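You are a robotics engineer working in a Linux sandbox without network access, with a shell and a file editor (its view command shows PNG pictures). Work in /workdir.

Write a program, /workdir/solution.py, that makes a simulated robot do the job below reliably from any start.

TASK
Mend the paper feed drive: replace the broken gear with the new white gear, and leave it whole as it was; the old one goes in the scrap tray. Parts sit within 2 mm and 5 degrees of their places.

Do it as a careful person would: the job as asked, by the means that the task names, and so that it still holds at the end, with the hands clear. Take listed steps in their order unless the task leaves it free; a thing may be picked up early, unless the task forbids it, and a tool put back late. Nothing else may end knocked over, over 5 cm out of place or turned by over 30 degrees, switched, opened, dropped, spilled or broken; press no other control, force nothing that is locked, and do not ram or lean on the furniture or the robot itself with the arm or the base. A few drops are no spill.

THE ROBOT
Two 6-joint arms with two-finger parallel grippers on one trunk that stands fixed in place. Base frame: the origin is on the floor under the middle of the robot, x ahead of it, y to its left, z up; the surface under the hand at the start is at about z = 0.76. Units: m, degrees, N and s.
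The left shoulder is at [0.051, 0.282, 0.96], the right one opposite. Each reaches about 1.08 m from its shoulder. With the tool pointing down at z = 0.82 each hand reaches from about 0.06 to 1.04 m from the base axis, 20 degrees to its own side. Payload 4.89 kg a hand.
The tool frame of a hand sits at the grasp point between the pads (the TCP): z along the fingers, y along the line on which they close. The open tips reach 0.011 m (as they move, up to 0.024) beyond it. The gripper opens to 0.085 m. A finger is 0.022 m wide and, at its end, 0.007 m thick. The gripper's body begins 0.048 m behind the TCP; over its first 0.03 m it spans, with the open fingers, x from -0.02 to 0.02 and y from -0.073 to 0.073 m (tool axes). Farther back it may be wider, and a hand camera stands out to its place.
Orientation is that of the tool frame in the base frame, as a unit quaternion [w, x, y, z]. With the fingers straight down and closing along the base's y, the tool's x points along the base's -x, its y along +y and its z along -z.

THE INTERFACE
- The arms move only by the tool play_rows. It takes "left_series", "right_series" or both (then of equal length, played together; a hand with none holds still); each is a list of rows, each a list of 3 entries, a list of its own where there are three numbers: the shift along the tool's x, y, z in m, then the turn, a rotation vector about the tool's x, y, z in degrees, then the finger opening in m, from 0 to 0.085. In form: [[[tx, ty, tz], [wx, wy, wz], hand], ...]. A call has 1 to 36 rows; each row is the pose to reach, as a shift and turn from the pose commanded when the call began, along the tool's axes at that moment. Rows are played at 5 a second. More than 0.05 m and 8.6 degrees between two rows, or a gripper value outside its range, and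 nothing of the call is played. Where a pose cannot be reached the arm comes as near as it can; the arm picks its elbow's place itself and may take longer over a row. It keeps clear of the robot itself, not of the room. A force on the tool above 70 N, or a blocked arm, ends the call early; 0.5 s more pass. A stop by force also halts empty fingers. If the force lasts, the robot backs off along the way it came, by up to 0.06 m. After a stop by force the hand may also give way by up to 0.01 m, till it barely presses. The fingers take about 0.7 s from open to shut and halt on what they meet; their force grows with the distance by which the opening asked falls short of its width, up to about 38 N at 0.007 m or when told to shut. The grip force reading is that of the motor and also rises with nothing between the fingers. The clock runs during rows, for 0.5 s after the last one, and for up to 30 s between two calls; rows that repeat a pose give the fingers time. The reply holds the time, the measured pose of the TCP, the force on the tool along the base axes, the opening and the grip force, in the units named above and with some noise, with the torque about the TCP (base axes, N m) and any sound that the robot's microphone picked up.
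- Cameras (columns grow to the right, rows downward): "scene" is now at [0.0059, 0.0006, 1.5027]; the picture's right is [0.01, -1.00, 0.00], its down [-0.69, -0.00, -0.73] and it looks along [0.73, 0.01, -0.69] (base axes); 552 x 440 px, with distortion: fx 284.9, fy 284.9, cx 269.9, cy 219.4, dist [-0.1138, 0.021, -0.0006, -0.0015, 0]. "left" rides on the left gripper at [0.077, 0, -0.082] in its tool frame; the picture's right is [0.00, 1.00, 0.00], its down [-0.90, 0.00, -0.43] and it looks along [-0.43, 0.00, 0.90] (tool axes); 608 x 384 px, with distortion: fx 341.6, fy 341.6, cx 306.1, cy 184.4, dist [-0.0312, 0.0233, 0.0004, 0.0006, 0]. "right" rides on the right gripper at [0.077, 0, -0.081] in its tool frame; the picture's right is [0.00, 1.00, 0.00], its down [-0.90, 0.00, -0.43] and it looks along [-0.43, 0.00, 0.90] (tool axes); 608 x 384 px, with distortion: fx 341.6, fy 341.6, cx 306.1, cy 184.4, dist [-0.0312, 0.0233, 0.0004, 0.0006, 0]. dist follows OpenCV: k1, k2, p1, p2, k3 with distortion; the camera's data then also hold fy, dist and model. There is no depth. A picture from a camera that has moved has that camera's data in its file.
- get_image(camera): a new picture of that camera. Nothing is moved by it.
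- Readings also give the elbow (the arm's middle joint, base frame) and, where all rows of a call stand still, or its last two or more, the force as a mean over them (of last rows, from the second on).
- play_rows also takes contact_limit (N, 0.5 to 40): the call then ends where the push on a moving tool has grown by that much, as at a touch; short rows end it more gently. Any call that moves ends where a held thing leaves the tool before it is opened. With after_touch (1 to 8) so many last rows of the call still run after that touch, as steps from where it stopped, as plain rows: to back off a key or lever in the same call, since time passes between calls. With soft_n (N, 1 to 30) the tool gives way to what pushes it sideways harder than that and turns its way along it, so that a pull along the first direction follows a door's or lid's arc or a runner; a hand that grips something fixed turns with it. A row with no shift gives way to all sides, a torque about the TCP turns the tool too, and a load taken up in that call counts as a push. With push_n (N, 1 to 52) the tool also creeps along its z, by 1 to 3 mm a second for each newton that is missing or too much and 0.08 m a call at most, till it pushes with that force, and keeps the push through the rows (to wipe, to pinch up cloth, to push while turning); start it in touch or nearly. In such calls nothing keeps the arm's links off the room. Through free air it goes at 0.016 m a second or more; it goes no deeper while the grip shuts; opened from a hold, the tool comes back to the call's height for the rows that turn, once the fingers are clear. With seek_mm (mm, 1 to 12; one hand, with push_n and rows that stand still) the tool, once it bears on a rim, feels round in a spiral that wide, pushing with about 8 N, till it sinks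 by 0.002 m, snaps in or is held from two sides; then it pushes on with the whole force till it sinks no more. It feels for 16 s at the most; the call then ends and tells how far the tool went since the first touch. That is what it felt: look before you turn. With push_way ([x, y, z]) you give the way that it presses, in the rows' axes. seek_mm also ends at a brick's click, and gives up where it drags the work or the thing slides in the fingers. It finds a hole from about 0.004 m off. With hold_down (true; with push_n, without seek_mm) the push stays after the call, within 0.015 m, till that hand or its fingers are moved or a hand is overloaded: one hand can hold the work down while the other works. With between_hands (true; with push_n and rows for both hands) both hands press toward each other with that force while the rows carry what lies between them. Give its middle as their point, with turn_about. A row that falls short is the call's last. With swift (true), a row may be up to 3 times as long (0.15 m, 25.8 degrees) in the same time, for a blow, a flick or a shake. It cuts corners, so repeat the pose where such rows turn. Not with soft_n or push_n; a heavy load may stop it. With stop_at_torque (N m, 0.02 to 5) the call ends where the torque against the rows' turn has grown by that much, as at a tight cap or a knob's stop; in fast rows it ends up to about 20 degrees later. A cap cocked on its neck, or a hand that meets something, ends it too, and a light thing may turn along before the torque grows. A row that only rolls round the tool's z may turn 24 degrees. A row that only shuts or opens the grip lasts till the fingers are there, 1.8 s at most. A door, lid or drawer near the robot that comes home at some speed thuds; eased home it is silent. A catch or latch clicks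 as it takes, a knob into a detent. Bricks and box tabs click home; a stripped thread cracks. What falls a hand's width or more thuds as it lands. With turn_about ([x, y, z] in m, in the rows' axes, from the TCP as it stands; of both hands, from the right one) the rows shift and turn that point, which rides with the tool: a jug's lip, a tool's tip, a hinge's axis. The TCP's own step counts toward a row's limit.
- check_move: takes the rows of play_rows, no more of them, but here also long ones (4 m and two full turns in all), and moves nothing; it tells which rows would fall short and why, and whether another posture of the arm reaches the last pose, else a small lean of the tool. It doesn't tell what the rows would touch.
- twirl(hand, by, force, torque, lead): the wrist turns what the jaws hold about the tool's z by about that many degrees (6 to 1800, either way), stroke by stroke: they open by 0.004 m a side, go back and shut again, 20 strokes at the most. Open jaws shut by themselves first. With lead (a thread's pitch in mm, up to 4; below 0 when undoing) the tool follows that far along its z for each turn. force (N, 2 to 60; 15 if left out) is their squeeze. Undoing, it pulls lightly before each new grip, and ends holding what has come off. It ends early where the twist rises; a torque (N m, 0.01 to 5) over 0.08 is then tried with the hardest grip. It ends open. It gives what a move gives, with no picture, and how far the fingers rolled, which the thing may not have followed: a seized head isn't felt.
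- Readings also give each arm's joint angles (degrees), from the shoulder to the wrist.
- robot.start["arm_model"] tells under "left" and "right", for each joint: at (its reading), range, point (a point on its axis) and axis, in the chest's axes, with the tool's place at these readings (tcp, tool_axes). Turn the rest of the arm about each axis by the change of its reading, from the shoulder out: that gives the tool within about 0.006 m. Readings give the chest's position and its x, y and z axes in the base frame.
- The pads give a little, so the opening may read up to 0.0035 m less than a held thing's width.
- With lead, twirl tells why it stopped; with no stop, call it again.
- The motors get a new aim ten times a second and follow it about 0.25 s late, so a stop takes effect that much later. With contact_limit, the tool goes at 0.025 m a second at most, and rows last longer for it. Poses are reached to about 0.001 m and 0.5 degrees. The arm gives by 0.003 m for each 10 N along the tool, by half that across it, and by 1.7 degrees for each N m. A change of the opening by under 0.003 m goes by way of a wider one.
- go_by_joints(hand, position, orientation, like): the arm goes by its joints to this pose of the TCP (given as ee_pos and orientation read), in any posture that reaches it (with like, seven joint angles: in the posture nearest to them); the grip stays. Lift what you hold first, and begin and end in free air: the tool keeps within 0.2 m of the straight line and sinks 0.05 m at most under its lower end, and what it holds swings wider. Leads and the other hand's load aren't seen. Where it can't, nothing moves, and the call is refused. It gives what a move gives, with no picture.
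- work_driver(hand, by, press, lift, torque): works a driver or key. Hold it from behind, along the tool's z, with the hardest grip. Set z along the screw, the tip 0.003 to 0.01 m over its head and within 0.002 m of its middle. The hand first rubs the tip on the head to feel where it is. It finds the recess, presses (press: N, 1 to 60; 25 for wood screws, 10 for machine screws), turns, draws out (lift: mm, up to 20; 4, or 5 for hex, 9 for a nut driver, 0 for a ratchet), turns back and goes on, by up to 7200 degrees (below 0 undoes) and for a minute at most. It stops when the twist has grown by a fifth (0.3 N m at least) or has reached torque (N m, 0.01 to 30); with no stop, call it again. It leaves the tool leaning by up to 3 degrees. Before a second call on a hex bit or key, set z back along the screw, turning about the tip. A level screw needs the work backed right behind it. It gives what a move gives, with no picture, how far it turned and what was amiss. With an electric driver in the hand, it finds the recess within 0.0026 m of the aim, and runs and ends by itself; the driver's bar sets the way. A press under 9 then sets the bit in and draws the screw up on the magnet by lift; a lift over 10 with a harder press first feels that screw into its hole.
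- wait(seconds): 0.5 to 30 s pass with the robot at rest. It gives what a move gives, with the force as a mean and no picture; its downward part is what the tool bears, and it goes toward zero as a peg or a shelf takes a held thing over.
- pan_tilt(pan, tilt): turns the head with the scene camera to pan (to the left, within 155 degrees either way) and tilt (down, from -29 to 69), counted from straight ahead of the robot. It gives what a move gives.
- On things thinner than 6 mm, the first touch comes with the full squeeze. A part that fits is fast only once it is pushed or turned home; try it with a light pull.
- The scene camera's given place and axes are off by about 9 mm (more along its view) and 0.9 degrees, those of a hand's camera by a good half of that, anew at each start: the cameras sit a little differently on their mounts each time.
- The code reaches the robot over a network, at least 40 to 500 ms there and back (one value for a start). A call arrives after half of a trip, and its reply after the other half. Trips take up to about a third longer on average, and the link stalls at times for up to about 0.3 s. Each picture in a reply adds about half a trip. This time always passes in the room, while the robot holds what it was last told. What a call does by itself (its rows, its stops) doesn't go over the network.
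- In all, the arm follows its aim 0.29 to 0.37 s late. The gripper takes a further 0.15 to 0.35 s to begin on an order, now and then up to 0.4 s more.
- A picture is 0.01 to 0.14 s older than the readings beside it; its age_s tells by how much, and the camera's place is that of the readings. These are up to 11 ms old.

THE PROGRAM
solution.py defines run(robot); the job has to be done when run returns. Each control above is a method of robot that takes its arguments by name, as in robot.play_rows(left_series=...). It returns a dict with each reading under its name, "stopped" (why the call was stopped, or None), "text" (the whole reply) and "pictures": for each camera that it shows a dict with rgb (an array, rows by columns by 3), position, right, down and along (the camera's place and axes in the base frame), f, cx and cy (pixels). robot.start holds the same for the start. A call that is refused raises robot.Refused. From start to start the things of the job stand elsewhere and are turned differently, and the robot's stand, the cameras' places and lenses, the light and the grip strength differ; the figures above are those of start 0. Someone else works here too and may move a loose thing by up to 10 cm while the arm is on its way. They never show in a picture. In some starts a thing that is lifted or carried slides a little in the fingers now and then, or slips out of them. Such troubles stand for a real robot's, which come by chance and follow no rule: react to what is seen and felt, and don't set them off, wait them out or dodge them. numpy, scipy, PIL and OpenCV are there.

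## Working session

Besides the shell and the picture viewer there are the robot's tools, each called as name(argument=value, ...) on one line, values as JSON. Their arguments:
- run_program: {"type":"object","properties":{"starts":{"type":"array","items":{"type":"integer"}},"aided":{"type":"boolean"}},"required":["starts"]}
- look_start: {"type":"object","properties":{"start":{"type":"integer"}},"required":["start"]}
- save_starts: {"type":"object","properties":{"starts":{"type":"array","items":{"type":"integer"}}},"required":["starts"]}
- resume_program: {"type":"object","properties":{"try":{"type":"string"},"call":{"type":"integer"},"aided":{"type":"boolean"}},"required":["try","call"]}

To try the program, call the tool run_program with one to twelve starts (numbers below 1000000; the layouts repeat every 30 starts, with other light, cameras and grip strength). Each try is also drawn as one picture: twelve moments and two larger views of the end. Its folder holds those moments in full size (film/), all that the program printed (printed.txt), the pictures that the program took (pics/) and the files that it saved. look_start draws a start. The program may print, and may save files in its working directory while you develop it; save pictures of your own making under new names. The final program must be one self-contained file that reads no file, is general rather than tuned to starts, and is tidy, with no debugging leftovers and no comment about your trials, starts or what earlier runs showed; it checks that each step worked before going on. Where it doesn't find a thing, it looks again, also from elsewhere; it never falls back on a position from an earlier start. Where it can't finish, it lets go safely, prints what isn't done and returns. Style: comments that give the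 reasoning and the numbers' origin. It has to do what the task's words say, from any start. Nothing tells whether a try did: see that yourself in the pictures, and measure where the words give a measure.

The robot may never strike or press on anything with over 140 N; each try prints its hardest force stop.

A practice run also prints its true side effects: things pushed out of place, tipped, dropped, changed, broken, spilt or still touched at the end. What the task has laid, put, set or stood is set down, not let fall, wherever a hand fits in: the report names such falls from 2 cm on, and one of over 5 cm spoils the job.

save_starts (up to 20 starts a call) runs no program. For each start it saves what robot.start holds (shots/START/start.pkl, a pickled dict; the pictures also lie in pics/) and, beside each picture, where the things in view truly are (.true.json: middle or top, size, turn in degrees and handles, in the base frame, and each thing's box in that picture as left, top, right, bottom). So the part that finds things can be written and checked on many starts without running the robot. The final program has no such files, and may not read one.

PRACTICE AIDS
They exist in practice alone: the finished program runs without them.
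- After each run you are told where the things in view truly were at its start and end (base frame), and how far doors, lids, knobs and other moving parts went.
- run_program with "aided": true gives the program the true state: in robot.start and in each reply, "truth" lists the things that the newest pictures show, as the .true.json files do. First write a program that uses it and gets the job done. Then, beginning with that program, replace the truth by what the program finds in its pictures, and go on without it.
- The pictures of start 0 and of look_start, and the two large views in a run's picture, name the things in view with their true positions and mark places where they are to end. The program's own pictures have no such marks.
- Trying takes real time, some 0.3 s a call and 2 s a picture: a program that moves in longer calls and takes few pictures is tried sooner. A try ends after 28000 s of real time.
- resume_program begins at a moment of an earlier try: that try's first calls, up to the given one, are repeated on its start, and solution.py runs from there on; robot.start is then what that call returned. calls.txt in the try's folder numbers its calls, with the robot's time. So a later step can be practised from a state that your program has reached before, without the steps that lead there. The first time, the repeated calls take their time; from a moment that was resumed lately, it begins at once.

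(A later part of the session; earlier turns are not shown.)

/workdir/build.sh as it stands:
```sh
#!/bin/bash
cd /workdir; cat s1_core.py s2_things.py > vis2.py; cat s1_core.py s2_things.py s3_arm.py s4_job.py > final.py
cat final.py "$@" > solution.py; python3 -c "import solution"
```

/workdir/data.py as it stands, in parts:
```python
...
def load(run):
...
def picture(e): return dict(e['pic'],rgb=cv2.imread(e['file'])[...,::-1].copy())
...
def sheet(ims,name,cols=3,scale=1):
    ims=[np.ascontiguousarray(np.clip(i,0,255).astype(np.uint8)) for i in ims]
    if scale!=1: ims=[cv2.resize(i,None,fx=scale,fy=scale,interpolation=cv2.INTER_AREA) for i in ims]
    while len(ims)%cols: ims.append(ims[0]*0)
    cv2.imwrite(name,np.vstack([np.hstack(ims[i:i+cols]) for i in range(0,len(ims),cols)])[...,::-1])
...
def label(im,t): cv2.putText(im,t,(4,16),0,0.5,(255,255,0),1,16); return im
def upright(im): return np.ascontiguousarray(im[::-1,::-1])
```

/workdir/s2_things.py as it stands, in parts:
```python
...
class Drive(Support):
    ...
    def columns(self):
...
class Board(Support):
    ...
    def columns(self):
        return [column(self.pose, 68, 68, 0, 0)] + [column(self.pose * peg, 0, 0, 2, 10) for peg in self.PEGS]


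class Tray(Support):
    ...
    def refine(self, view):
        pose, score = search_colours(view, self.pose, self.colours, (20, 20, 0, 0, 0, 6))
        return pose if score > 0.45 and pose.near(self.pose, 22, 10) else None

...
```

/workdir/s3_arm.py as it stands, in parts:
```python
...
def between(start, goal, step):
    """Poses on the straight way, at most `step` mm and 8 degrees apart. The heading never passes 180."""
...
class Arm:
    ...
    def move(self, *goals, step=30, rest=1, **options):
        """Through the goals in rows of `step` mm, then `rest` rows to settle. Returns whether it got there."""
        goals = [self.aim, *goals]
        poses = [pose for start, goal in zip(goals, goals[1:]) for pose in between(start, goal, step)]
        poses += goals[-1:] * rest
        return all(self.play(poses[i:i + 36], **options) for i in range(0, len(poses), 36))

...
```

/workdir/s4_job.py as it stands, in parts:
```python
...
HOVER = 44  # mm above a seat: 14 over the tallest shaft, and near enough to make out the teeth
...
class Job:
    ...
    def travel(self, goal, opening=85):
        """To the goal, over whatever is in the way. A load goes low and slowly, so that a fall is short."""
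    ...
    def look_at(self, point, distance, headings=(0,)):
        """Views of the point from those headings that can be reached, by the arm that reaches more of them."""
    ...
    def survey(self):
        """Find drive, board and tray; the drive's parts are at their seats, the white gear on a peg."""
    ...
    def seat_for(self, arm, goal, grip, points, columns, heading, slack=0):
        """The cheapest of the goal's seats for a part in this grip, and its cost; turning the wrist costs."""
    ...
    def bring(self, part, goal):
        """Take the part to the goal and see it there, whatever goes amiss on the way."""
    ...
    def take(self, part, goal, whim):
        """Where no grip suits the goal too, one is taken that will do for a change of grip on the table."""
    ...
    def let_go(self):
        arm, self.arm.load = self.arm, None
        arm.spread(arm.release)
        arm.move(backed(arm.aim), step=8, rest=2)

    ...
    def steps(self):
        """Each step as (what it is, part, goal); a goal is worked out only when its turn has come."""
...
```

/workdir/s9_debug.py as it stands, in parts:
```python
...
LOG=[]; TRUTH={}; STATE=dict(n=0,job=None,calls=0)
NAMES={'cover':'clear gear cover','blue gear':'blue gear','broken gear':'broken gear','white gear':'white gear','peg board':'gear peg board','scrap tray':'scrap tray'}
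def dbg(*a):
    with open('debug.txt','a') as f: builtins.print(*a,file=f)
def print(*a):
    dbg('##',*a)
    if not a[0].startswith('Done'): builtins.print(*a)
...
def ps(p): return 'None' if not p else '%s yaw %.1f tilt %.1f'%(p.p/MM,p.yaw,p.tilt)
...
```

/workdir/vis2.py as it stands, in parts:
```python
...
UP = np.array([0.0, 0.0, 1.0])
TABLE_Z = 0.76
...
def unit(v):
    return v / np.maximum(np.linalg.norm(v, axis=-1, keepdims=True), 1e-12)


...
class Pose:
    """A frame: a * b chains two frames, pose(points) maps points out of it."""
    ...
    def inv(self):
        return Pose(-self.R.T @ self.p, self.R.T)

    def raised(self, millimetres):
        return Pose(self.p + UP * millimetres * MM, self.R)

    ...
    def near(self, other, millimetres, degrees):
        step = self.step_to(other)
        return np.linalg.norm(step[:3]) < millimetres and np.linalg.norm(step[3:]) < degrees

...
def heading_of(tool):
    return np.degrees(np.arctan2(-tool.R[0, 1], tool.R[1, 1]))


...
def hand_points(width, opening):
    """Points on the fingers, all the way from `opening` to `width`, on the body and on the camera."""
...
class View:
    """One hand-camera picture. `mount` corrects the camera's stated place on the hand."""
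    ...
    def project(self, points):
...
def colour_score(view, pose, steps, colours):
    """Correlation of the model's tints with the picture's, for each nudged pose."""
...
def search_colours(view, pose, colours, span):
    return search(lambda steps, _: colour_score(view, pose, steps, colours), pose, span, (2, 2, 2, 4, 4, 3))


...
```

```bash
cd /workdir && cut -c1-200 runs/018_start0/debug.txt
```

```text
    1 r travel survey t2 8 [ 661.4 -299.4 1128.8] h-0 e [-0.3  0.6 -0.5] F [-0.3 -0.2  0.3] w85.2
    3 r travel park t6 11 [ 498.6 -501.2 1080.6] h-0 e [-1.4 -1.2  0.6] F [ 0.8 -0.1 -0.6] w85.2
    4 l travel survey t9 9 [ 660.2  299.1 1128.9] h-0 e [-1.5 -0.9 -0.4] F [0.1 0.0 0.3] w85.1
    6 l travel survey t12 11 [ 681.0   29.7 1129.0] h-0 e [-0.7 -0.3 -0.3] F [ 0.8 -1.5  0.3] w85.1
  spot drive 0.81 [794.3  22.7 802.0] yaw 0.3 tilt 0.0 
  spot drive 0.70 [794.8  17.9 802.0] yaw 0.3 tilt 0.0 
  spot drive 0.77 [795.2  21.4 802.0] yaw -0.5 tilt 0.0 
    8 l travel calibrate t16 11 [789.0  22.3 889.6] h-0 e [-0.5 -0.4 -1.9] F [ 0.2  1.2 -0.1] w85.1
    10 l travel calibrate t19 10 [791.6  25.1 891.1] h-45 e [ 0.7 -0.9 -0.4] F [-0.3  0.4 -0.3] w85.1
    12 l travel calibrate t23 10 [795.0  27.0 891.8] h-90 e [ 0.7 -0.5  0.3] F [-0.5  0.2  0.2] w85.1
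    14 l travel calibrate t26 9 [797.0  26.2 891.8] h-125 e [-0.1 -0.4  0.3] F [0.0 1.3 0.0] w85.1
  CAL 4 [-1.0 -4.7  1.7  0.1 -0.2 -0.1] [789.7  19.0 802.0] yaw -0.0 tilt 0.0 share 0.83 0.7s
  spot scrap tray 0.71 [ 722.3 -251.6  764.0] yaw 177.7 tilt 0.0 err [ 1.3 -6.6] true tilt 0 yaw -2.0
  spot scrap tray 0.00 None 
  spot scrap tray 0.81 [ 719.6 -246.0  764.0] yaw -2.1 tilt 0.0 err [-1.4 -1.0] true tilt 0 yaw -2.0
  spot peg board 0.36 [ 935.0 -427.7  766.0] yaw 178.4 tilt 0.0 err [ 240.0 -647.7] true tilt 0 yaw 19.0
  spot peg board 0.87 [695.6 218.5 766.0] yaw 19.7 tilt 0.0 err [ 0.6 -1.5] true tilt 0 yaw 19.0
  spot peg board 0.95 [694.8 220.6 766.0] yaw 108.8 tilt 0.0 err [-0.2  0.6] true tilt 0 yaw 19.0
PLAN cover ('left', 'h-90', 'lean0', array([ 0.0,  0.0, 25.5]), 67) 0.0s
    16 l travel take t32 9 [789.9  18.6 871.3] h-90 e [ 0.2 -0.4 -0.2] F [-0.4  0.0 -0.5] w67.0
  pic 8 standing cover [789.7  19.0 802.0] yaw 0.2 tilt 0.0 share 0.66 step [-0.0  0.0  0.0  0.0  0.0  0.3] err [-0.3 -1.0  0.0] true tilt 0 yaw 0.0 0.3s
    18 l take bring t36 11 [790.0  19.1 827.3] h-90 e [ 0.3  0.1 -0.2] F [ 0.3 -0.3  0.4] w67.0
    19 l spread take t38 3 [789.9  19.1 827.7] h-90 e [0.2 0.1 0.2] F [-0.8  0.5  0.7] w54.5
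    20 l take bring t39 5 [790.0  19.0 840.3] h-90 e [ 0.3 -0.0  0.8] F [ 0.1 -0.9 -0.1] w54.5 heard: pop
    21 l take bring t42 6 [790.0  20.0 872.1] h-90 e [0.3 1.0 0.6] F [ 0.9  0.5 -0.2] w54.5
    22 l travel put t45 11 [670.2  18.9 830.4] h-90 e [ 0.5 -0.2  0.7] F [-0.4 -0.8  0.2] w54.5
  pic 9 held cover [670.0  19.3 804.5] yaw -0.1 tilt 0.5 share 0.84 step [-0.2  0.4 -0.2  0.1  0.4 -0.4] err [ 0.2 -0.8  0.5] true tilt 0 yaw 0.0 0.4s
    24 l lower put t49 13 [668.7  18.6 790.7] h-90 e [-1.0 -0.3 -0.1] F [0.3 0.6 0.5] w54.5
    25 l lower put t51 13 [669.3  18.9 786.0] h-90 e [-0.4 -0.0 12.2] F [ 0.5  0.1 -1.0] w54.5 stopped in row 6 (left hand): the force on the tool changed by as much
    26 l spread let_go t53 3 [669.3  18.9 786.0] h-90 e [0.0 0.0 0.0] F [-0.2 -0.4 -0.2] w67.4
    27 l let_go put t55 8 [669.7  18.1 829.7] h-90 e [ 0.6 -0.9 -0.3] F [ 0.0 -0.5  0.0] w67.4
  pic 10 placed cover [669.4  19.1 759.5] yaw 0.0 tilt 0.6 share 0.85 step [ 0.1  0.1 -0.7 -0.4 -0.3  0.0] err [-0.7 -0.7 -0.5] true tilt 0 yaw 0.0 0.3s
## Done: take the cover off.
PLAN blue gear ('left', 'h-90', 'lean0', array([ 0.0,  0.0, 23.2]), 56.800000000000004) 0.1s
    29 l travel take t59 8 [788.8 -14.4 870.9] h-90 e [-0.9 -0.9  0.7] F [ 0.3  0.7 -0.5] w57.1
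  pic 11 standing blue gear [789.9 -13.3 803.0] yaw -0.0 tilt 0.0 share 0.82 step [0.2 0.3 0.0 0.0 0.0 0.0] err [-0.1 -1.3  0.5] true tilt 0 yaw 0.0 0.1s
    31 l take bring t62 11 [790.6 -13.3 826.4] h-90 e [ 0.7 -0.0  0.2] F [ 0.1 -0.7  0.3] w57.1
    32 l spread take t64 3 [790.3 -13.4 826.8] h-90 e [ 0.4 -0.1  0.6] F [-0.6  0.4  2.7] w44.0
    33 l take bring t66 5 [790.3 -13.4 837.2] h-90 e [ 0.4 -0.1 -1.0] F [-2.7  0.9 -1.2] w44.0
    34 l take bring t68 6 [791.0 -13.3 870.1] h-90 e [ 1.1 -0.0 -0.1] F [0.4 0.4 0.3] w44.0
    35 l travel put t72 15 [743.5 195.8 835.4] h-86 e [ 0.4 -0.9  1.6] F [ 0.2 -0.1  0.2] w44.0
  pic 12 held blue gear [743.0 195.4 812.1] yaw 3.7 tilt 0.4 share 0.86 step [-0.4 -0.5  0.5 -0.5 -0.2  0.0] err [ 0.0 -1.5  0.6] true tilt 0 yaw 4.0 0.1s
  pic 12 refine peg board [694.7 220.2 766.0] yaw 108.9 tilt 0.0 [-0.3  0.2  0.0  0.0  0.0  0.2] err [-0.3  0.2] true tilt 0 yaw 19.0
    37 l lower put t76 11 [744.3 196.4 804.5] h-86 e [ 1.0 -0.2 -0.1] F [ 0.6 -0.3 -0.9] w44.0
    38 l align lower t77 2 [743.4 196.4 804.8] h-86 e [ 0.1 -0.2  0.2] F [-0.6  0.1 -0.3] w44.0
    39 l lower put t81 13 [743.7 197.1 789.7] h-86 e [0.4 0.5 2.1] F [-0.6  0.7  4.3] w44.0
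    40 l spread let_go t83 3 [743.7 197.1 789.7] h-86 e [0.4 0.5 2.1] F [ 0.7 -0.2  0.3] w57.1
    41 l let_go put t85 8 [743.5 196.8 831.9] h-86 e [0.1 0.4 0.3] F [ 0.9 -0.8 -0.2] w57.1
  pic 13 placed blue gear [743.5 197.0 765.9] yaw 4.1 tilt 0.3 share 0.90 step [-0.1 -0.2 -0.3 -0.5  0.2  0.0] err [-0.5 -0.9  0.4] true tilt 0 yaw 4.0 0.1s
## Done: take the blue gear off.
PLAN broken gear ('left', 'h-90', 'lean10', array([-0.0,  3.0, 26.0]), 52.0) 0.2s
    43 l travel take t89 9 [789.2  27.9 871.9] h-90 e [-0.6  2.0 -0.5] F [ 0.4  0.2 -0.4] w52.5
  pic 14 standing broken gear [789.8  15.3 803.0] yaw -0.0 tilt 0.0 share 0.83 step [ 0.1 -0.0  0.0 -0.0 -0.0 -0.0] err [-0.2 -0.7  0.0] true tilt 0 yaw 0.0 0.1s
    45 l take bring t92 11 [790.2  18.4 828.1] h-90 e [ 0.4  0.2 -1.0] F [-0.4  0.2  1.0] w52.5
    46 l spread take t94 3 [790.2  18.4 828.2] h-90 e [ 0.4  0.2 -0.9] F [-0.1  0.2  0.4] w39.3
    47 l take bring t96 5 [790.2  18.4 840.2] h-90 e [ 0.4  0.2 -0.9] F [ 0.2  0.2 -0.5] w39.3
    48 l take bring t98 6 [790.5  16.9 873.0] h-90 e [ 0.7 -1.3 -0.1] F [-0.4  0.4  0.0] w39.3
    49 l travel put t103 18 [ 722.0 -242.9  832.1] h-92 e [ 2.3 -0.2 -1.1] F [ 0.3 -0.5 -0.6] w38.5
  pic 15 held broken gear [ 721.5 -243.2  810.4] yaw -1.7 tilt 4.3 share 0.33 step [-0.6  2.9  3.5 -3.3 -2.9 -0.0] err [-1.1  1.4  2.4] true tilt 0 yaw -14.0 0.1s
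  pic 15 refine scrap tray [ 720.4 -239.8  764.0] yaw -3.9 tilt 0.0 [ 0.6  6.2  0.0  0.0  0.0 -1.8] err [-0.6  5.2] true tilt 0 yaw -2.0
    51 l lower put t107 14 [ 721.8 -236.4  792.5] h-94 e [ 1.1  0.1 -1.7] F [ 0.0 -1.0  0.1] w38.5
    52 l lower put t109 13 [ 721.6 -236.3  788.0] h-94 e [ 0.9  0.2 10.8] F [-0.1  0.9  1.6] w38.5 stopped in row 7 (left hand): the force on the tool changed by as much
    53 l spread let_go t111 3 [ 721.6 -236.3  788.0] h-94 e [0.0 0.0 0.0] F [ 0.1  0.1 -0.3] w52.2
    54 l let_go put t113 8 [ 721.0 -229.5  831.7] h-94 e [-1.0 -0.7  0.3] F [-0.4  0.0  0.5] w52.2
  pic 16 placed broken gear [ 721.5 -239.0  764.2] yaw -3.8 tilt 0.1 share 0.88 step [-0.0  0.6  1.4 -0.1  0.1  0.0] err [-0.5 -1.0  0.2] true tilt 0 yaw -16.0 0.1s
## Done: scrap the broken gear.
PLAN white gear ('left', 'h-86', 'lean0', array([ 0.0,  0.0, 23.9]), 52.0) 0.0s
    56 l travel take t118 15 [671.1 172.2 833.4] h-86 e [ 0.1  0.4 -0.5] F [0.5 0.1 0.1] w52.2
  pic 17 standing white gear [671.7 172.2 766.0] yaw 108.9 tilt 0.0 share 0.96 step [ 0.1 -0.9  0.0  0.0  0.0 -0.0] err [-0.3 -0.8  0.0] true tilt 0 yaw 19.0 0.1s
    58 l take bring t121 11 [670.8 172.3 790.1] h-86 e [-0.9  0.1  0.2] F [-0.1 -0.5 -0.1] w52.2
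    59 l spread take t123 3 [670.8 172.3 790.3] h-86 e [-0.9  0.1  0.4] F [ 0.8 -0.1  0.5] w38.7
    60 l take bring t125 5 [671.3 171.7 801.7] h-86 e [-0.4 -0.5 -0.2] F [0.1 0.5 0.1] w38.7
    61 l take bring t127 6 [671.4 171.8 833.9] h-86 e [-0.3 -0.4  0.0] F [-0.3  0.7  0.1] w38.7
    62 l travel put t131 14 [789.6  15.4 870.8] h-90 e [-0.1  0.0 -0.5] F [ 1.0 -0.6 -0.8] w38.7
  pic 18 held white gear [789.8  15.6 847.5] yaw 105.1 tilt 0.2 share 0.82 step [ 0.4 -0.3  1.0 -0.2 -0.2  0.0] err [-0.2 -0.4  0.5] true tilt 0 yaw 15.0 0.1s
    64 l lower put t134 7 [789.8  15.4 856.5] h-90 e [0.1 0.2 0.2] F [ 0.6 -0.2  0.0] w38.7
    65 l lower put t137 13 [789.7  15.6 839.8] h-90 e [0.0 0.4 0.5] F [3.1 0.4 0.4] w38.7
    66 l lower put t139 7 [789.7  15.9 827.2] h-90 e [0.0 0.7 3.4] F [-1.2  0.9  6.4] w38.7
    67 l spread let_go t142 3 [789.7  15.9 827.2] h-90 e [0.0 0.7 3.4] F [ 0.2 -0.8  0.1] w52.7
    68 l let_go put t144 8 [790.2  14.9 868.1] h-90 e [ 0.5 -0.4  0.3] F [-0.2 -0.6 -0.1] w52.7
  pic 19 placed white gear [789.8  15.0 802.0] yaw 105.2 tilt 0.5 share 0.90 step [-0.8  0.3 -1.4  0.3  0.3  0.0] err [-0.2 -0.9 -1.0] true tilt 0 yaw 15.0 0.1s
## Done: fit the white gear.
PLAN blue gear ('left', 'h-86', 'lean0', array([ 0.0,  0.0, 23.2]), 56.800000000000004) 0.1s
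    70 l travel take t148 9 [743.4 196.2 832.9] h-86 e [-0.1 -0.8 -0.3] F [ 0.4 -0.3  0.3] w56.6
  pic 20 standing blue gear [742.8 196.7 766.0] yaw 4.1 tilt 0.0 share 0.93 step [-0.8 -0.3  0.0  0.0  0.0  0.0] err [-0.2 -1.3  0.5] true tilt 0 yaw 4.0 0.1s
    72 l take bring t151 11 [742.2 197.1 789.0] h-86 e [-0.6  0.4 -0.2] F [-0.5 -0.3 -0.3] w56.6
    73 l spread take t153 3 [742.3 197.1 789.3] h-86 e [-0.5  0.4  0.1] F [ 0.3 -0.6  0.8] w43.8
    74 l take bring t155 5 [742.4 196.0 801.0] h-86 e [-0.4 -0.7 -0.2] F [-1.2 -0.2 -0.2] w43.8
    75 l take bring t157 6 [742.2 196.7 833.4] h-86 e [-0.6  0.0  0.2] F [ 0.2  0.0 -0.9] w43.8
    76 l travel put t161 15 [790.0 -12.8 870.2] h-90 e [ 0.3  0.3 -0.1] F [-0.9  0.2  0.1] w43.0
  pic 21 held blue gear [789.9 -13.7 849.0] yaw 0.1 tilt 0.4 share 0.85 step [-0.1 -0.5  2.1 -0.3  0.2 -0.0] err [-0.0 -1.6  0.5] true tilt 0 yaw 12.0 0.1s
    78 l lower put t164 6 [790.1 -12.7 860.7] h-90 e [0.4 0.2 0.4] F [1.5 0.0 1.1] w43.0
    79 l lower put t167 13 [789.7 -13.0 843.9] h-90 e [-0.0 -0.1  0.6] F [1.9 2.0 0.5] w43.0
    80 l lower put t170 9 [790.0 -13.1 825.0] h-90 e [ 0.3 -0.2  2.7] F [-1.2  0.6  3.4] w43.0
    81 l spread let_go t172 3 [790.0 -13.1 825.0] h-90 e [ 0.3 -0.2  2.7] F [ 0.1  0.8 -0.1] w57.3
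    82 l let_go put t175 8 [788.8 -13.2 866.2] h-90 e [-0.8 -0.2 -0.1] F [-0.7  0.3  0.7] w57.3
  pic 22 placed blue gear [789.6 -13.7 803.1] yaw 0.2 tilt 0.3 share 0.82 step [-0.4  0.0  0.4 -0.1 -0.1  0.0] err [-0.4 -0.7  0.6] true tilt 0 yaw 12.0 0.1s
## Done: refit the blue gear.
PLAN cover ('left', 'h-90', 'lean0', array([ 0.0,  0.0, 25.5]), 67) 0.0s
    84 l travel take t178 8 [670.3  20.0 830.4] h-90 e [0.9 0.9 0.9] F [-0.5  0.3 -0.1] w67.2
  pic 23 standing cover [669.5  19.0 760.0] yaw -0.0 tilt 0.0 share 0.78 step [ 0.1 -0.1  0.0  0.0  0.0 -0.0] err [-0.5 -1.0  0.0] true tilt 0 yaw 0.0 0.4s
    86 l take bring t182 11 [669.5  18.0 786.5] h-90 e [-0.0 -1.0  1.0] F [0.3 0.6 0.0] w67.2
    87 l align take t183 2 [669.5  19.1 785.8] h-90 e [-0.0  0.1  0.3] F [0.7 0.8 0.5] w67.2
    88 l spread take t186 3 [668.9  19.0 786.0] h-90 e [-0.6 -0.0  0.5] F [-0.8  0.5  0.6] w54.4
    89 l take bring t188 5 [669.2  19.7 797.8] h-90 e [-0.3  0.7  0.3] F [-0.7  0.6 -0.6] w54.4
    90 l take bring t190 6 [669.6  19.1 829.1] h-90 e [ 0.1  0.1 -0.4] F [ 0.3  0.0 -1.1] w54.4
    91 l travel put t193 11 [789.6  18.5 872.3] h-90 e [-0.1 -0.5  0.3] F [-0.3 -0.8 -0.3] w54.4
  pic 24 held cover [789.3  18.9 841.5] yaw 0.1 tilt 0.3 share 0.78 step [-0.3  0.4 -4.8  0.1  0.2 -0.0] err [-0.7 -0.2 -0.5] true tilt 0 yaw 0.0 0.4s
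    93 l lower put t196 10 [789.7  18.9 845.3] h-90 e [-0.3  0.2  0.5] F [0.8 0.0 0.1] w54.4
    94 l lower put t200 13 [789.9  19.1 832.3] h-90 e [-0.1  0.4  4.5] F [-2.1  1.1  8.8] w54.4 heard: snap
    95 l spread let_go t202 3 [789.9  19.1 832.4] h-90 e [-0.1  0.4  4.6] F [-0.1  0.1  0.1] w67.3
    96 l let_go put t204 8 [789.1  19.1 871.8] h-90 e [-0.7  0.3  0.0] F [-0.1  0.8  0.0] w67.3
  pic 25 placed cover [789.7  19.5 802.6] yaw 0.3 tilt 0.5 share 0.69 step [ 0.2  0.2  1.0  0.7 -0.0  0.1] err [-0.2 -0.7  0.6] true tilt 0 yaw 0.0 0.4s
## Done: refit the cover.
    98 l travel park t211 19 [ 502.5  499.5 1078.5] h-0 e [ 2.5 -0.5 -1.5] F [-0.4  0.1  0.0] w85.0
```

View /workdir/runs/018_start0/film.png

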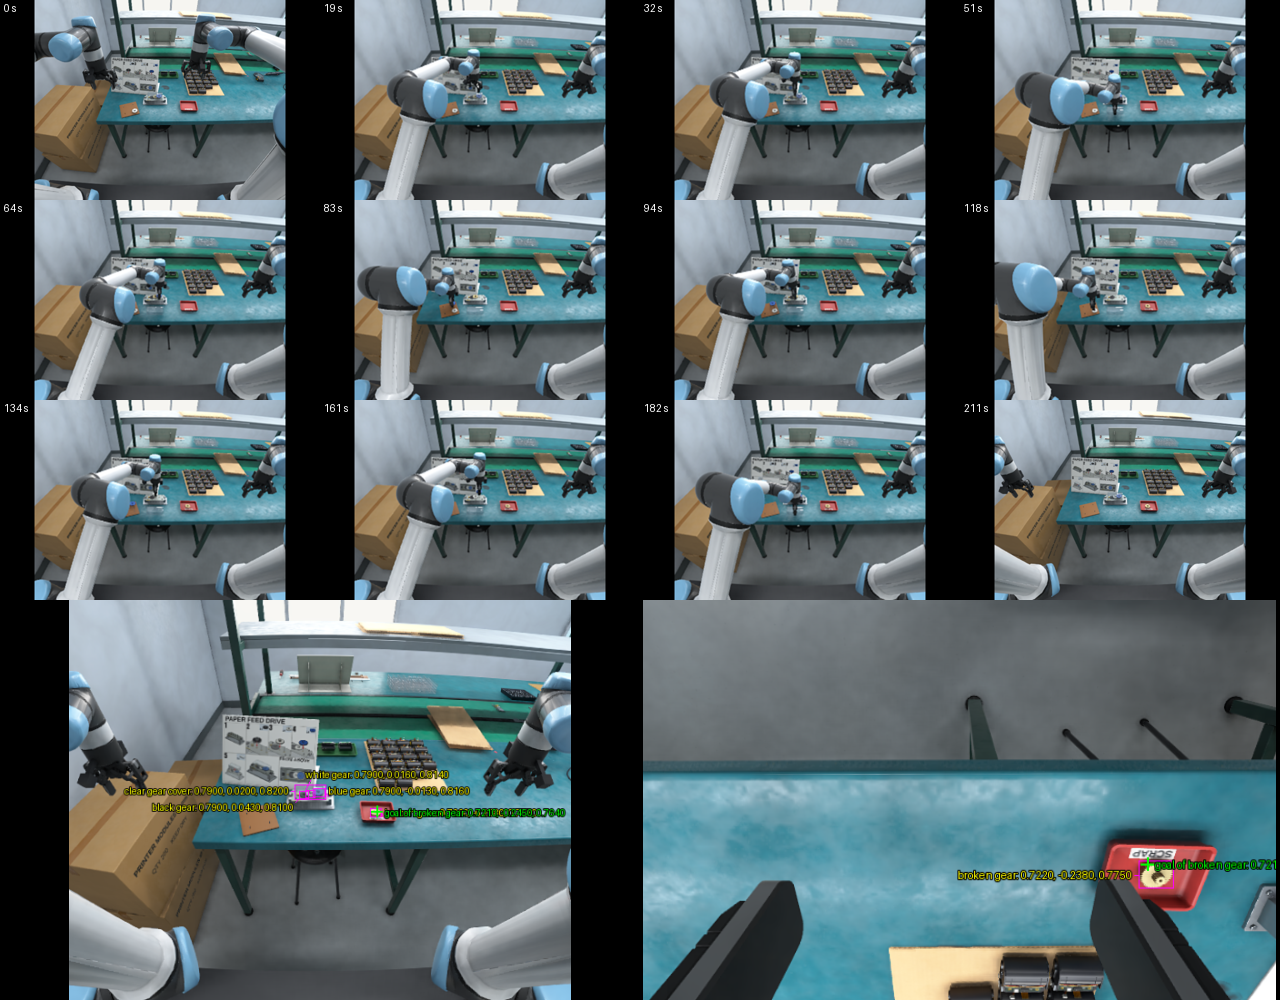

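```bash
cd /workdir && python3 - <<'E'
def sub(f,*pairs):
    s=open(f).read()
    for a,b in pairs:
        assert s.count(a)==1,(f,a,s.count(a))
        s=s.replace(a,b)
    open(f,'w').write(s)
sub('s2_things.py',('''        pose, score = search_colours(view, self.pose, self.colours, (20, 20, 0, 0, 0, 6))
        return pose if score > 0.45 and pose.near(self.pose, 22, 10) else None''','''        """From close by its ends may be hidden, so the old pose stays unless a new one is clearly better."""
        pose, score = search_colours(view, self.pose, self.colours, (20, 20, 0, 0, 0, 6))
        if score < colour_score(view, self.pose, np.zeros((1, 6)), self.colours)[0] + 0.05:
            pose = self.pose
        return pose if score > 0.45 and pose.near(self.pose, 22, 10) else None'''))
E
cat > s9_drop.py <<'E'
def _run(robot):
    job=Job(robot); job.survey()
    rng=np.random.default_rng(int(abs(job.board.pose.p[0])*1e6))
    for k,(part,goal) in enumerate(job.steps()):
        if k==0: job.bring(part,goal); continue
        if k==4: continue
        try:
            if k==5:
                arm=job.arm
            job.take(part,goal,0); arm=job.arm
            seat=job.seat_for(arm,goal,arm.in_hand.inv(),hand_points(part.width,arm.release),job.columns(part),heading_of(arm.aim),4)[1]
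            end=(goal.support.pose*seat*arm.in_hand.inv()).raised(HOVER)
            way=between(arm.aim,end,20); f=rng.uniform(0,1)
            job.travel(way[int(f*(len(way)-1))])
            arm.load=None; arm.opening=85; last=part.pose
            d=unit((end.p-arm.aim.p)*(1,1,0))
            arm.move(Pose(arm.aim.p+d*0.05*rng.uniform(0,1)+UP*0.005,arm.aim.R),step=15,rest=6)
            part.lost=True
            job.look_at(np.array([*last.p[:2],TABLE_Z]),0.36); LOG[-1]['tag']='far '+part.name
            t=TRUTH[NAMES[part.name]]; dbg('DROP',part.name,ps(last),t)
            c=np.array(t['centre'])+rng.normal(0,0.006,3)
            if c[2]>0.74:
                for i in range(len(job.look_at(c,0.16 if k<5 else 0.2,(0,-70)))): LOG[-1-i]['tag']='close '+part.name
        except (Setback,Stuck) as e:
            dbg('FAIL',e)
            if job.arm.load: job.let_go()
E
./build.sh s9_debug.py s9_drop.py
```

```text
(no output)
```

run_program(starts=[1,2,3,4,5,6,7,8,9,10], aided=true)

```text
start 1: the program ran to its end; ended at 177 s after 89 calls; force stops 0; side effects: none; picture: runs/019_start1/film.png
truly, at the start (base frame, m): black gear middle [0.74, 0.143, 0.81], turned -90.0 degrees; white gear middle [0.669, 0.334, 0.777], turned -68.0 degrees; blue gear middle [0.74, 0.088, 0.816], turned -90.0 degrees; clear gear cover middle [0.74, 0.12, 0.82], turned -90.0 degrees; broken gear middle [0.74, 0.116, 0.814], turned -90.0 degrees; scrap tray top [0.647, -0.141, 0.764], turned -112.0 degrees; scrap tray middle [0.647, -0.141, 0.772], turned -112.0 degrees; gear peg board middle [0.69, 0.383, 0.768], turned -68.0 degrees; leaflet middle [0.934, 0.281, 0.893], turned -92.0 degrees; printer module middle [0.858, -0.219, 0.779], turned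 88.0 degrees; small module board middle [0.877, -0.219, 0.786], turned 88.0 degrees
truly, at the end (base frame, m): black gear middle [0.74, 0.143, 0.81], turned -90.0 degrees; white gear middle [0.718, 0.14, 0.819], turned -69.0 degrees; blue gear middle [0.736, 0.257, 0.773], turned -95.0 degrees; clear gear cover middle [0.613, 0.118, 0.778], turned -83.0 degrees; broken gear middle [0.682, -0.054, 0.771], turned -86.0 degrees; scrap tray top [0.647, -0.141, 0.764], turned -112.0 degrees; scrap tray middle [0.647, -0.141, 0.772], turned -112.0 degrees; gear peg board middle [0.689, 0.383, 0.768], turned -68.0 degrees; leaflet middle [0.934, 0.281, 0.893], turned -92.0 degrees; printer module middle [0.858, -0.219, 0.779], turned 88.0 degrees

start 2: the program ran to its end; ended at 184 s after 98 calls; force stops 0; side effects: none; picture: runs/019_start2/film.png
truly, at the start (base frame, m): black gear middle [0.84, -0.007, 0.81], turned -90.0 degrees; white gear middle [0.74, 0.186, 0.777], turned -78.0 degrees; blue gear middle [0.84, -0.062, 0.816], turned -90.0 degrees; clear gear cover middle [0.84, -0.03, 0.82], turned -90.0 degrees; broken gear middle [0.84, -0.034, 0.814], turned -90.0 degrees; scrap tray top [0.786, -0.324, 0.764], turned -109.0 degrees; gear peg board middle [0.769, 0.231, 0.768], turned -78.0 degrees; scrap tray middle [0.786, -0.324, 0.772], turned -109.0 degrees
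truly, at the end (base frame, m): black gear middle [0.84, -0.007, 0.81], turned -90.0 degrees; white gear middle [0.74, 0.186, 0.777], turned -78.0 degrees; blue gear middle [0.821, 0.023, 0.816], turned -100.0 degrees; clear gear cover middle [0.72, -0.031, 0.778], turned -90.0 degrees; broken gear middle [0.84, -0.034, 0.814], turned -90.0 degrees; leaflet middle [1.031, 0.128, 0.893], turned -97.0 degrees; gear peg board middle [0.769, 0.231, 0.768], turned -78.0 degrees; scrap tray middle [0.786, -0.324, 0.772], turned -109.0 degrees; printer module middle [0.958, -0.369, 0.779], turned 88.0 degrees; printer module middle [1.026, -0.37, 0.779], turned 89.0 degrees; green module tray middle [1.23, -0.12, 0.769], turned -90.0 degrees; printer module middle [1.093, -0.369, 0.779], turned 90.0 degrees

start 3: the program ran to its end; ended at 182 s after 86 calls; force stops 0; side effects: none; picture: runs/019_start3/film.png
truly, at the start (base frame, m): black gear middle [0.79, 0.143, 0.81], turned -90.0 degrees; white gear middle [0.689, 0.349, 0.777], turned -90.0 degrees; blue gear middle [0.79, 0.088, 0.816], turned -90.0 degrees; clear gear cover middle [0.79, 0.12, 0.82], turned -90.0 degrees; broken gear middle [0.79, 0.116, 0.814], turned -90.0 degrees; scrap tray top [0.699, 0.119, 0.767], turned 0.0 degrees; gear peg board middle [0.727, 0.387, 0.768], turned -90.0 degrees; leaflet middle [0.977, 0.27, 0.893], turned -87.0 degrees
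truly, at the end (base frame, m): black gear middle [0.79, 0.143, 0.81], turned -91.0 degrees; white gear middle [0.669, 0.145, 0.778], turned -131.0 degrees; blue gear middle [0.771, 0.181, 0.816], turned -67.0 degrees; clear gear cover middle [0.767, 0.101, 0.823], turned -86.0 degrees; broken gear middle [0.657, 0.121, 0.777], turned -75.0 degrees; scrap tray top [0.698, 0.119, 0.767], turned 0.0 degrees; scrap tray middle [0.698, 0.119, 0.775], turned 0.0 degrees; leaflet middle [0.977, 0.27, 0.893], turned -87.0 degrees; gear peg board middle [0.727, 0.387, 0.768], turned -91.0 degrees; printer module middle [0.908, -0.219, 0.779], turned 88.0 degrees; printer module middle [0.976, -0.22, 0.779], turned 89.0 degrees

start 4: the program ran to its end; ended at 156 s after 84 calls; force stops 0; side effects: none; picture: runs/019_start4/film.png
truly, at the start (base frame, m): black gear middle [0.84, -0.007, 0.81], turned -90.0 degrees; white gear middle [0.735, 0.212, 0.777], turned -120.0 degrees; blue gear middle [0.84, -0.062, 0.816], turned -90.0 degrees; clear gear cover middle [0.84, -0.03, 0.82], turned -90.0 degrees; broken gear middle [0.84, -0.034, 0.814], turned -90.0 degrees; scrap tray top [0.737, -0.04, 0.767], turned -129.0 degrees; gear peg board middle [0.788, 0.226, 0.768], turned -120.0 degrees; scrap tray middle [0.736, -0.04, 0.775], turned -129.0 degrees; leaflet middle [1.004, 0.13, 0.893], turned -91.0 degrees
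truly, at the end (base frame, m): black gear middle [0.84, -0.007, 0.81], turned -90.0 degrees; blue gear middle [0.812, 0.142, 0.778], turned -106.0 degrees; clear gear cover middle [0.745, -0.183, 0.778], turned -90.0 degrees; broken gear middle [0.732, -0.041, 0.779], turned -93.0 degrees; scrap tray top [0.736, -0.039, 0.767], turned -129.0 degrees; scrap tray middle [0.736, -0.039, 0.775], turned -129.0 degrees; printer module middle [0.958, -0.369, 0.779], turned 88.0 degrees; small module board middle [0.977, -0.369, 0.786], turned 88.0 degrees; printer module middle [1.026, -0.37, 0.779], turned 89.0 degrees; printer module middle [0.959, -0.449, 0.779], turned 88.0 degrees; small module board middle [0.978, -0.45, 0.786], turned 88.0 degrees; leaflet middle [1.004, 0.13, 0.893], turned -91.0 degrees; printer module middle [1.025, -0.45, 0.779], turned 90.0 degrees; gear peg board middle [0.787, 0.226, 0.768], turned -121.0 degrees; printer module middle [1.093, -0.369, 0.779], turned 90.0 degrees

start 5: the program ran to its end; ended at 160 s after 86 calls; force stops 0; side effects: none; picture: runs/019_start5/film.png
truly, at the start (base frame, m): black gear middle [0.79, -0.007, 0.81], turned -90.0 degrees; white gear middle [0.628, 0.17, 0.777], turned -93.0 degrees; blue gear middle [0.79, -0.062, 0.816], turned -90.0 degrees; clear gear cover middle [0.79, -0.03, 0.82], turned -90.0 degrees; broken gear middle [0.79, -0.034, 0.814], turned -90.0 degrees; scrap tray top [0.692, -0.289, 0.764], turned -70.0 degrees; scrap tray middle [0.692, -0.289, 0.772], turned -70.0 degrees; printer module middle [0.908, -0.369, 0.779], turned 88.0 degrees; gear peg board middle [0.668, 0.206, 0.768], turned -93.0 degrees; small module board middle [0.927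, -0.369, 0.786], turned 88.0 degrees; printer module middle [0.909, -0.449, 0.779], turned 88.0 degrees; small module board middle [0.928, -0.45, 0.786], turned 88.0 degrees; printer module middle [0.976, -0.37, 0.779], turned 89.0 degrees; small module board middle [0.995, -0.371, 0.786], turned 89.0 degrees; printer module middle [0.975, -0.45, 0.779], turned 90.0 degrees
truly, at the end (base frame, m): black gear middle [0.79, -0.007, 0.81], turned -90.0 degrees; white gear middle [0.729, 0.058, 0.772], turned -113.0 degrees; blue gear middle [0.702, 0.07, 0.774], turned 59.0 degrees; clear gear cover middle [0.691, -0.03, 0.778], turned -92.0 degrees; broken gear middle [0.722, -0.201, 0.778], turned -74.0 degrees; scrap tray top [0.692, -0.289, 0.764], turned -70.0 degrees; gear peg board middle [0.668, 0.207, 0.768], turned -93.0 degrees; leaflet middle [0.944, 0.081, 0.893], turned -88.0 degrees; scrap tray middle [0.692, -0.289, 0.772], turned -70.0 degrees; printer module middle [0.908, -0.369, 0.779], turned 88.0 degrees; small module board middle [0.927, -0.369, 0.786], turned 88.0 degrees

start 6: the program ran to its end; ended at 179 s after 84 calls; force stops 0; side effects: none; picture: runs/019_start6/film.png
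truly, at the start (base frame, m): black gear middle [0.79, 0.143, 0.81], turned -90.0 degrees; white gear middle [0.677, 0.357, 0.777], turned -94.0 degrees; blue gear middle [0.79, 0.088, 0.816], turned -90.0 degrees; clear gear cover middle [0.79, 0.12, 0.82], turned -90.0 degrees; broken gear middle [0.79, 0.116, 0.814], turned -90.0 degrees; scrap tray top [0.695, 0.033, 0.767], turned 58.0 degrees; gear peg board middle [0.718, 0.392, 0.768], turned -94.0 degrees; scrap tray middle [0.695, 0.033, 0.775], turned 58.0 degrees
truly, at the end (base frame, m): black gear middle [0.79, 0.143, 0.81], turned -90.0 degrees; white gear middle [0.703, 0.3, 0.771], turned -94.0 degrees; blue gear middle [0.776, 0.173, 0.816], turned -103.0 degrees; clear gear cover middle [0.762, 0.142, 0.823], turned -88.0 degrees; broken gear middle [0.684, 0.068, 0.779], turned -64.0 degrees; scrap tray top [0.695, 0.033, 0.767], turned 59.0 degrees; scrap tray middle [0.694, 0.033, 0.775], turned 59.0 degrees; leaflet middle [0.98, 0.255, 0.893], turned -89.0 degrees; gear peg board middle [0.718, 0.392, 0.768], turned -94.0 degrees; printer module middle [0.908, -0.219, 0.779], turned 88.0 degrees; printer module middle [0.976, -0.22, 0.779], turned 89.0 degrees

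start 7: the program ran to its end; ended at 162 s after 86 calls; force stops 0; side effects: none; picture: runs/019_start7/film.png
truly, at the start (base frame, m): black gear middle [0.84, 0.143, 0.81], turned -90.0 degrees; white gear middle [0.716, 0.352, 0.777], turned -108.0 degrees; blue gear middle [0.84, 0.088, 0.816], turned -90.0 degrees; clear gear cover middle [0.84, 0.12, 0.82], turned -90.0 degrees; broken gear middle [0.84, 0.116, 0.814], turned -90.0 degrees; scrap tray top [0.745, -0.08, 0.764], turned -94.0 degrees; scrap tray middle [0.745, -0.08, 0.772], turned -94.0 degrees; gear peg board middle [0.764, 0.376, 0.768], turned -108.0 degrees; printer module middle [0.958, -0.219, 0.779], turned 88.0 degrees; small module board middle [0.977, -0.219, 0.786], turned 88.0 degrees; printer module middle [0.959, -0.299, 0.779], turned 88.0 degrees; small module board middle [0.978, -0.3, 0.786], turned 88.0 degrees
truly, at the end (base frame, m): black gear middle [0.84, 0.143, 0.81], turned -90.0 degrees; white gear middle [0.752, 0.284, 0.771], turned -104.0 degrees; blue gear middle [0.825, 0.307, 0.774], turned -80.0 degrees; clear gear cover middle [0.716, 0.097, 0.778], turned -84.0 degrees; broken gear middle [0.754, 0.001, 0.776], turned -47.0 degrees; scrap tray top [0.745, -0.08, 0.764], turned -94.0 degrees; scrap tray middle [0.745, -0.08, 0.772], turned -94.0 degrees; gear peg board middle [0.764, 0.376, 0.768], turned -108.0 degrees; leaflet middle [1.024, 0.256, 0.893], turned -82.0 degrees; printer module middle [0.958, -0.219, 0.779], turned 88.0 degrees

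start 8: the program ran to its end; ended at 165 s after 84 calls; force stops 0; side effects: drive old was dropped, not set down; picture: runs/019_start8/film.png
truly, at the start (base frame, m): black gear middle [0.74, 0.143, 0.81], turned -90.0 degrees; white gear middle [0.645, 0.377, 0.777], turned -123.0 degrees; blue gear middle [0.74, 0.088, 0.816], turned -90.0 degrees; clear gear cover middle [0.74, 0.12, 0.82], turned -90.0 degrees; broken gear middle [0.74, 0.116, 0.814], turned -90.0 degrees; scrap tray top [0.725, -0.111, 0.764], turned -105.0 degrees; gear peg board middle [0.698, 0.388, 0.768], turned -123.0 degrees; scrap tray middle [0.725, -0.111, 0.772], turned -105.0 degrees; leaflet middle [0.926, 0.324, 0.893], turned -86.0 degrees
truly, at the end (base frame, m): black gear middle [0.74, 0.143, 0.81], turned -90.0 degrees; white gear middle [0.657, 0.32, 0.771], turned -172.0 degrees; blue gear middle [0.685, 0.272, 0.773], turned 74.0 degrees; clear gear cover middle [0.65, 0.118, 0.778], turned -89.0 degrees; broken gear middle [0.69, -0.017, 0.771], turned -143.0 degrees; scrap tray top [0.725, -0.111, 0.764], turned -105.0 degrees; scrap tray middle [0.725, -0.111, 0.772], turned -105.0 degrees; gear peg board middle [0.698, 0.388, 0.768], turned -123.0 degrees; leaflet middle [0.926, 0.324, 0.893], turned -86.0 degrees; printer module middle [0.858, -0.219, 0.779], turned 88.0 degrees; small module board middle [0.877, -0.219, 0.786], turned 88.0 degrees

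start 9: the program ran to its end; ended at 193 s after 97 calls; force stops 0; side effects: none; picture: runs/019_start9/film.png
truly, at the start (base frame, m): black gear middle [0.84, 0.043, 0.81], turned -90.0 degrees; white gear middle [0.75, 0.242, 0.777], turned -104.0 degrees; blue gear middle [0.84, -0.012, 0.816], turned -90.0 degrees; clear gear cover middle [0.84, 0.02, 0.82], turned -90.0 degrees; broken gear middle [0.84, 0.016, 0.814], turned -90.0 degrees; scrap tray top [0.728, 0.047, 0.767], turned 120.0 degrees; gear peg board middle [0.797, 0.27, 0.768], turned -104.0 degrees
truly, at the end (base frame, m): black gear middle [0.84, 0.043, 0.81], turned -90.0 degrees; white gear middle [0.794, 0.129, 0.771], turned 4.0 degrees; blue gear middle [0.728, -0.066, 0.773], turned 16.0 degrees; clear gear cover middle [0.78, -0.034, 0.806], turned -100.0 degrees; broken gear middle [0.718, 0.049, 0.778], turned -92.0 degrees; scrap tray top [0.727, 0.047, 0.767], turned 120.0 degrees; scrap tray middle [0.727, 0.046, 0.775], turned 120.0 degrees; leaflet middle [1.017, 0.175, 0.893], turned -93.0 degrees; printer module middle [0.958, -0.319, 0.779], turned 88.0 degrees; small module board middle [0.977, -0.319, 0.786], turned 88.0 degrees; printer module middle [1.026, -0.32, 0.779], turned 89.0 degrees; printer module middle [0.959, -0.399, 0.779], turned 88.0 degrees; small module board middle [0.978, -0.4, 0.786], turned 88.0 degrees; printer module middle [1.093, -0.319, 0.779], turned 90.0 degrees
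Going on from a fresh look: the cover slipped out of the fingers.

start 10: the program ran to its end; ended at 173 s after 85 calls; force stops 0; side effects: none; picture: runs/019_start10/film.png
truly, at the start (base frame, m): black gear middle [0.74, 0.043, 0.81], turned -90.0 degrees; white gear middle [0.656, 0.214, 0.777], turned -98.0 degrees; blue gear middle [0.74, -0.012, 0.816], turned -90.0 degrees; clear gear cover middle [0.74, 0.02, 0.82], turned -90.0 degrees; broken gear middle [0.74, 0.016, 0.814], turned -90.0 degrees; scrap tray top [0.643, -0.192, 0.764], turned -61.0 degrees; scrap tray middle [0.643, -0.192, 0.772], turned -61.0 degrees; gear peg board middle [0.699, 0.246, 0.768], turned -98.0 degrees
truly, at the end (base frame, m): black gear middle [0.74, 0.043, 0.81], turned -84.0 degrees; white gear middle [0.716, 0.059, 0.814], turned -93.0 degrees; blue gear middle [0.731, 0.147, 0.773], turned -85.0 degrees; clear gear cover middle [0.66, 0.019, 0.778], turned -90.0 degrees; broken gear middle [0.66, -0.211, 0.775], turned -124.0 degrees; scrap tray top [0.643, -0.192, 0.764], turned -61.0 degrees; gear peg board middle [0.698, 0.246, 0.768], turned -98.0 degrees; scrap tray middle [0.643, -0.192, 0.772], turned -61.0 degrees; leaflet middle [0.93, 0.205, 0.893], turned -86.0 degrees; printer module middle [0.858, -0.319, 0.779], turned 88.0 degrees; small module board middle [0.877, -0.319, 0.786], turned 88.0 degrees; printer module middle [0.926, -0.32, 0.779], turned 89.0 degrees
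```

```bash
cd /workdir && grep -h "^DROP\|^FAIL" runs/019_*/debug.txt | sed "s/{'name'.*'centre'//; s/'size'.*'tilt'/tilt/; s/'foot_top_z'.*//; s/yaw.*tilt [0-9.]* :/->/" | cut -c1-110; cat > data2.py <<'E'
from data import *
def load2(run):
    L=pickle.load(open(run+'/log.pkl','rb'))
    F=sorted(f for f in glob.glob(run+'/pics/*.png') if not os.path.basename(f).startswith('000'))
    assert len(F)==len(L),(run,len(F),len(L))
    for e,f in zip(L,F): e['file']=f
    return L
def view2(e): return View(picture(e),e['w'],e['mount'])
N2={'cover':'clear gear cover'}
def truth(e,name):
    return next((t for t in e['truth'] or [] if t['name']==N2.get(name,name) and 'centre' in t),None)
def drops(pattern='runs/019_*'):
    for r in sorted(glob.glob(pattern),key=lambda r:int(r.split('start')[1])):
        L=load2(r)
        for i,e in enumerate(L):
            if e.get('tag','').startswith('far'):
                name=e['tag'][4:]; close=[x for x in L[i+1:i+3] if x.get('tag')=='close '+name]
                t=truth(e,name) or (close and truth(close[0],name))
                yield r[9:],name,e,close,t
E
python3 - <<'E'
import sys; sys.path.insert(0,'/workdir')
from data2 import *
ims=[]
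for r,name,e,close,t in drops():
    if not close or not t: print(r,name,'none'); continue
    v=view2(close[0]); u,w=v.project(np.array(t['centre'])).astype(int)
    im=cv2.getRectSubPix(v.rgb,(200,170),(float(u),float(w))).astype(np.uint8)
    ims.append(label(upright(im),'%s %s'%(r[5:],t['tilt'])))
sheet(ims,'pics/z1.png',8)
E
```

```text
DROP blue gear [737.5 245.9 824.1] -> [0.736, 0.257, 0.773], tilt: 0, 
DROP broken gear [684.8 -48.1 821.2] -> [0.682, -0.054, 0.771], tilt: 0, 
DROP white gear [728.3 151.9 840.1] -> [0.723, 0.138, 0.819], tilt: 44, 
DROP cover [703.3 119.8 833.9] -> [0.613, 0.118, 0.778], tilt: 180, 
DROP blue gear [730.8 133.9 823.3] -> [0.731, 0.147, 0.773], tilt: 0, 
DROP broken gear [ 668.1 -142.2  816.6] -> [0.66, -0.211, 0.775], tilt: 180, 
DROP white gear [717.0  70.1 836.9] -> [0.716, 0.059, 0.814], tilt: 27, 
DROP cover [654.6  19.3 814.7] -> [0.66, 0.019, 0.778], tilt: 0, 
DROP blue gear [830.9  -7.6 840.7] -> [0.821, 0.023, 0.816], tilt: 37, 
FAIL the right camera cannot make out the drive
FAIL the right camera cannot make out the drive
FAIL the right camera cannot make out the drive
DROP blue gear [779.6 181.6 834.4] -> [0.779, 0.184, 0.815], tilt: 0, 
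DROP broken gear [743.3 116.9 827.7] -> [0.669, 0.123, 0.777], tilt: 3, 
DROP white gear [780.9 134.9 845.4] -> [0.669, 0.145, 0.778], tilt: 141, 
DROP cover [776.3 106.3 842.8] -> [0.767, 0.101, 0.823], tilt: 24, 
DROP blue gear [805.0 139.9 816.2] -> [0.812, 0.142, 0.778], tilt: 54, 
DROP broken gear [804.9 -34.8 833.5] -> [0.732, -0.041, 0.779], tilt: 142, 
DROP white gear [741.6 193.9 813.0] -> [0.758, 0.184, 0.777], tilt: 0, 
DROP cover [ 739.1 -191.8  809.3] -> [0.745, -0.183, 0.778], tilt: 0, 
DROP blue gear [757.0  26.5 834.5] -> [0.698, 0.061, 0.774], tilt: 37, 
DROP broken gear [ 726.4 -198.9  821.9] -> [0.722, -0.201, 0.778], tilt: 53, 
DROP white gear [720.4  53.0 832.1] -> [0.729, 0.058, 0.772], tilt: 20, 
DROP cover [687.3 -31.1 809.7] -> [0.691, -0.03, 0.778], tilt: 0, 
DROP blue gear [779.1 162.3 834.5] -> [0.778, 0.172, 0.815], tilt: 0, 
DROP broken gear [762.7  90.4 836.2] -> [0.684, 0.068, 0.779], tilt: 21, 
DROP white gear [700.5 304.2 817.4] -> [0.703, 0.3, 0.771], tilt: 0, 
DROP cover [759.8 142.8 836.6] -> [0.762, 0.142, 0.823], tilt: 34, 
DROP blue gear [820.5 177.9 832.5] -> [0.825, 0.307, 0.774], tilt: 37, 
DROP broken gear [817.5  63.0 835.9] -> [0.754, 0.001, 0.776], tilt: 39, 
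DROP white gear [750.5 283.3 820.2] -> [0.752, 0.284, 0.771], tilt: 0, 
DROP cover [823.8 120.1 839.9] -> [0.716, 0.097, 0.778], tilt: 180, 
DROP blue gear [709.8 316.4 812.7] -> [0.685, 0.272, 0.773], tilt: 180, 
DROP broken gear [737.0  79.1 841.0] -> [0.69, -0.017, 0.771], tilt: 0, 
DROP white gear [676.6 289.9 822.9] -> [0.657, 0.32, 0.771], tilt: 180, 
DROP cover [637.4 118.8 809.8] -> [0.65, 0.118, 0.778], tilt: 0, 
DROP blue gear [839.5   5.4 843.9] -> [0.717, -0.053, 0.781], tilt: 123, 
DROP broken gear [760.6  37.8 818.7] -> [0.748, 0.041, 0.779], tilt: 2, 
DROP white gear [807.3 103.4 832.3] -> [0.794, 0.129, 0.771], tilt: 180, 
DROP cover [805.6 -24.9 833.2] -> [0.78, -0.034, 0.806], tilt: 82, 
```

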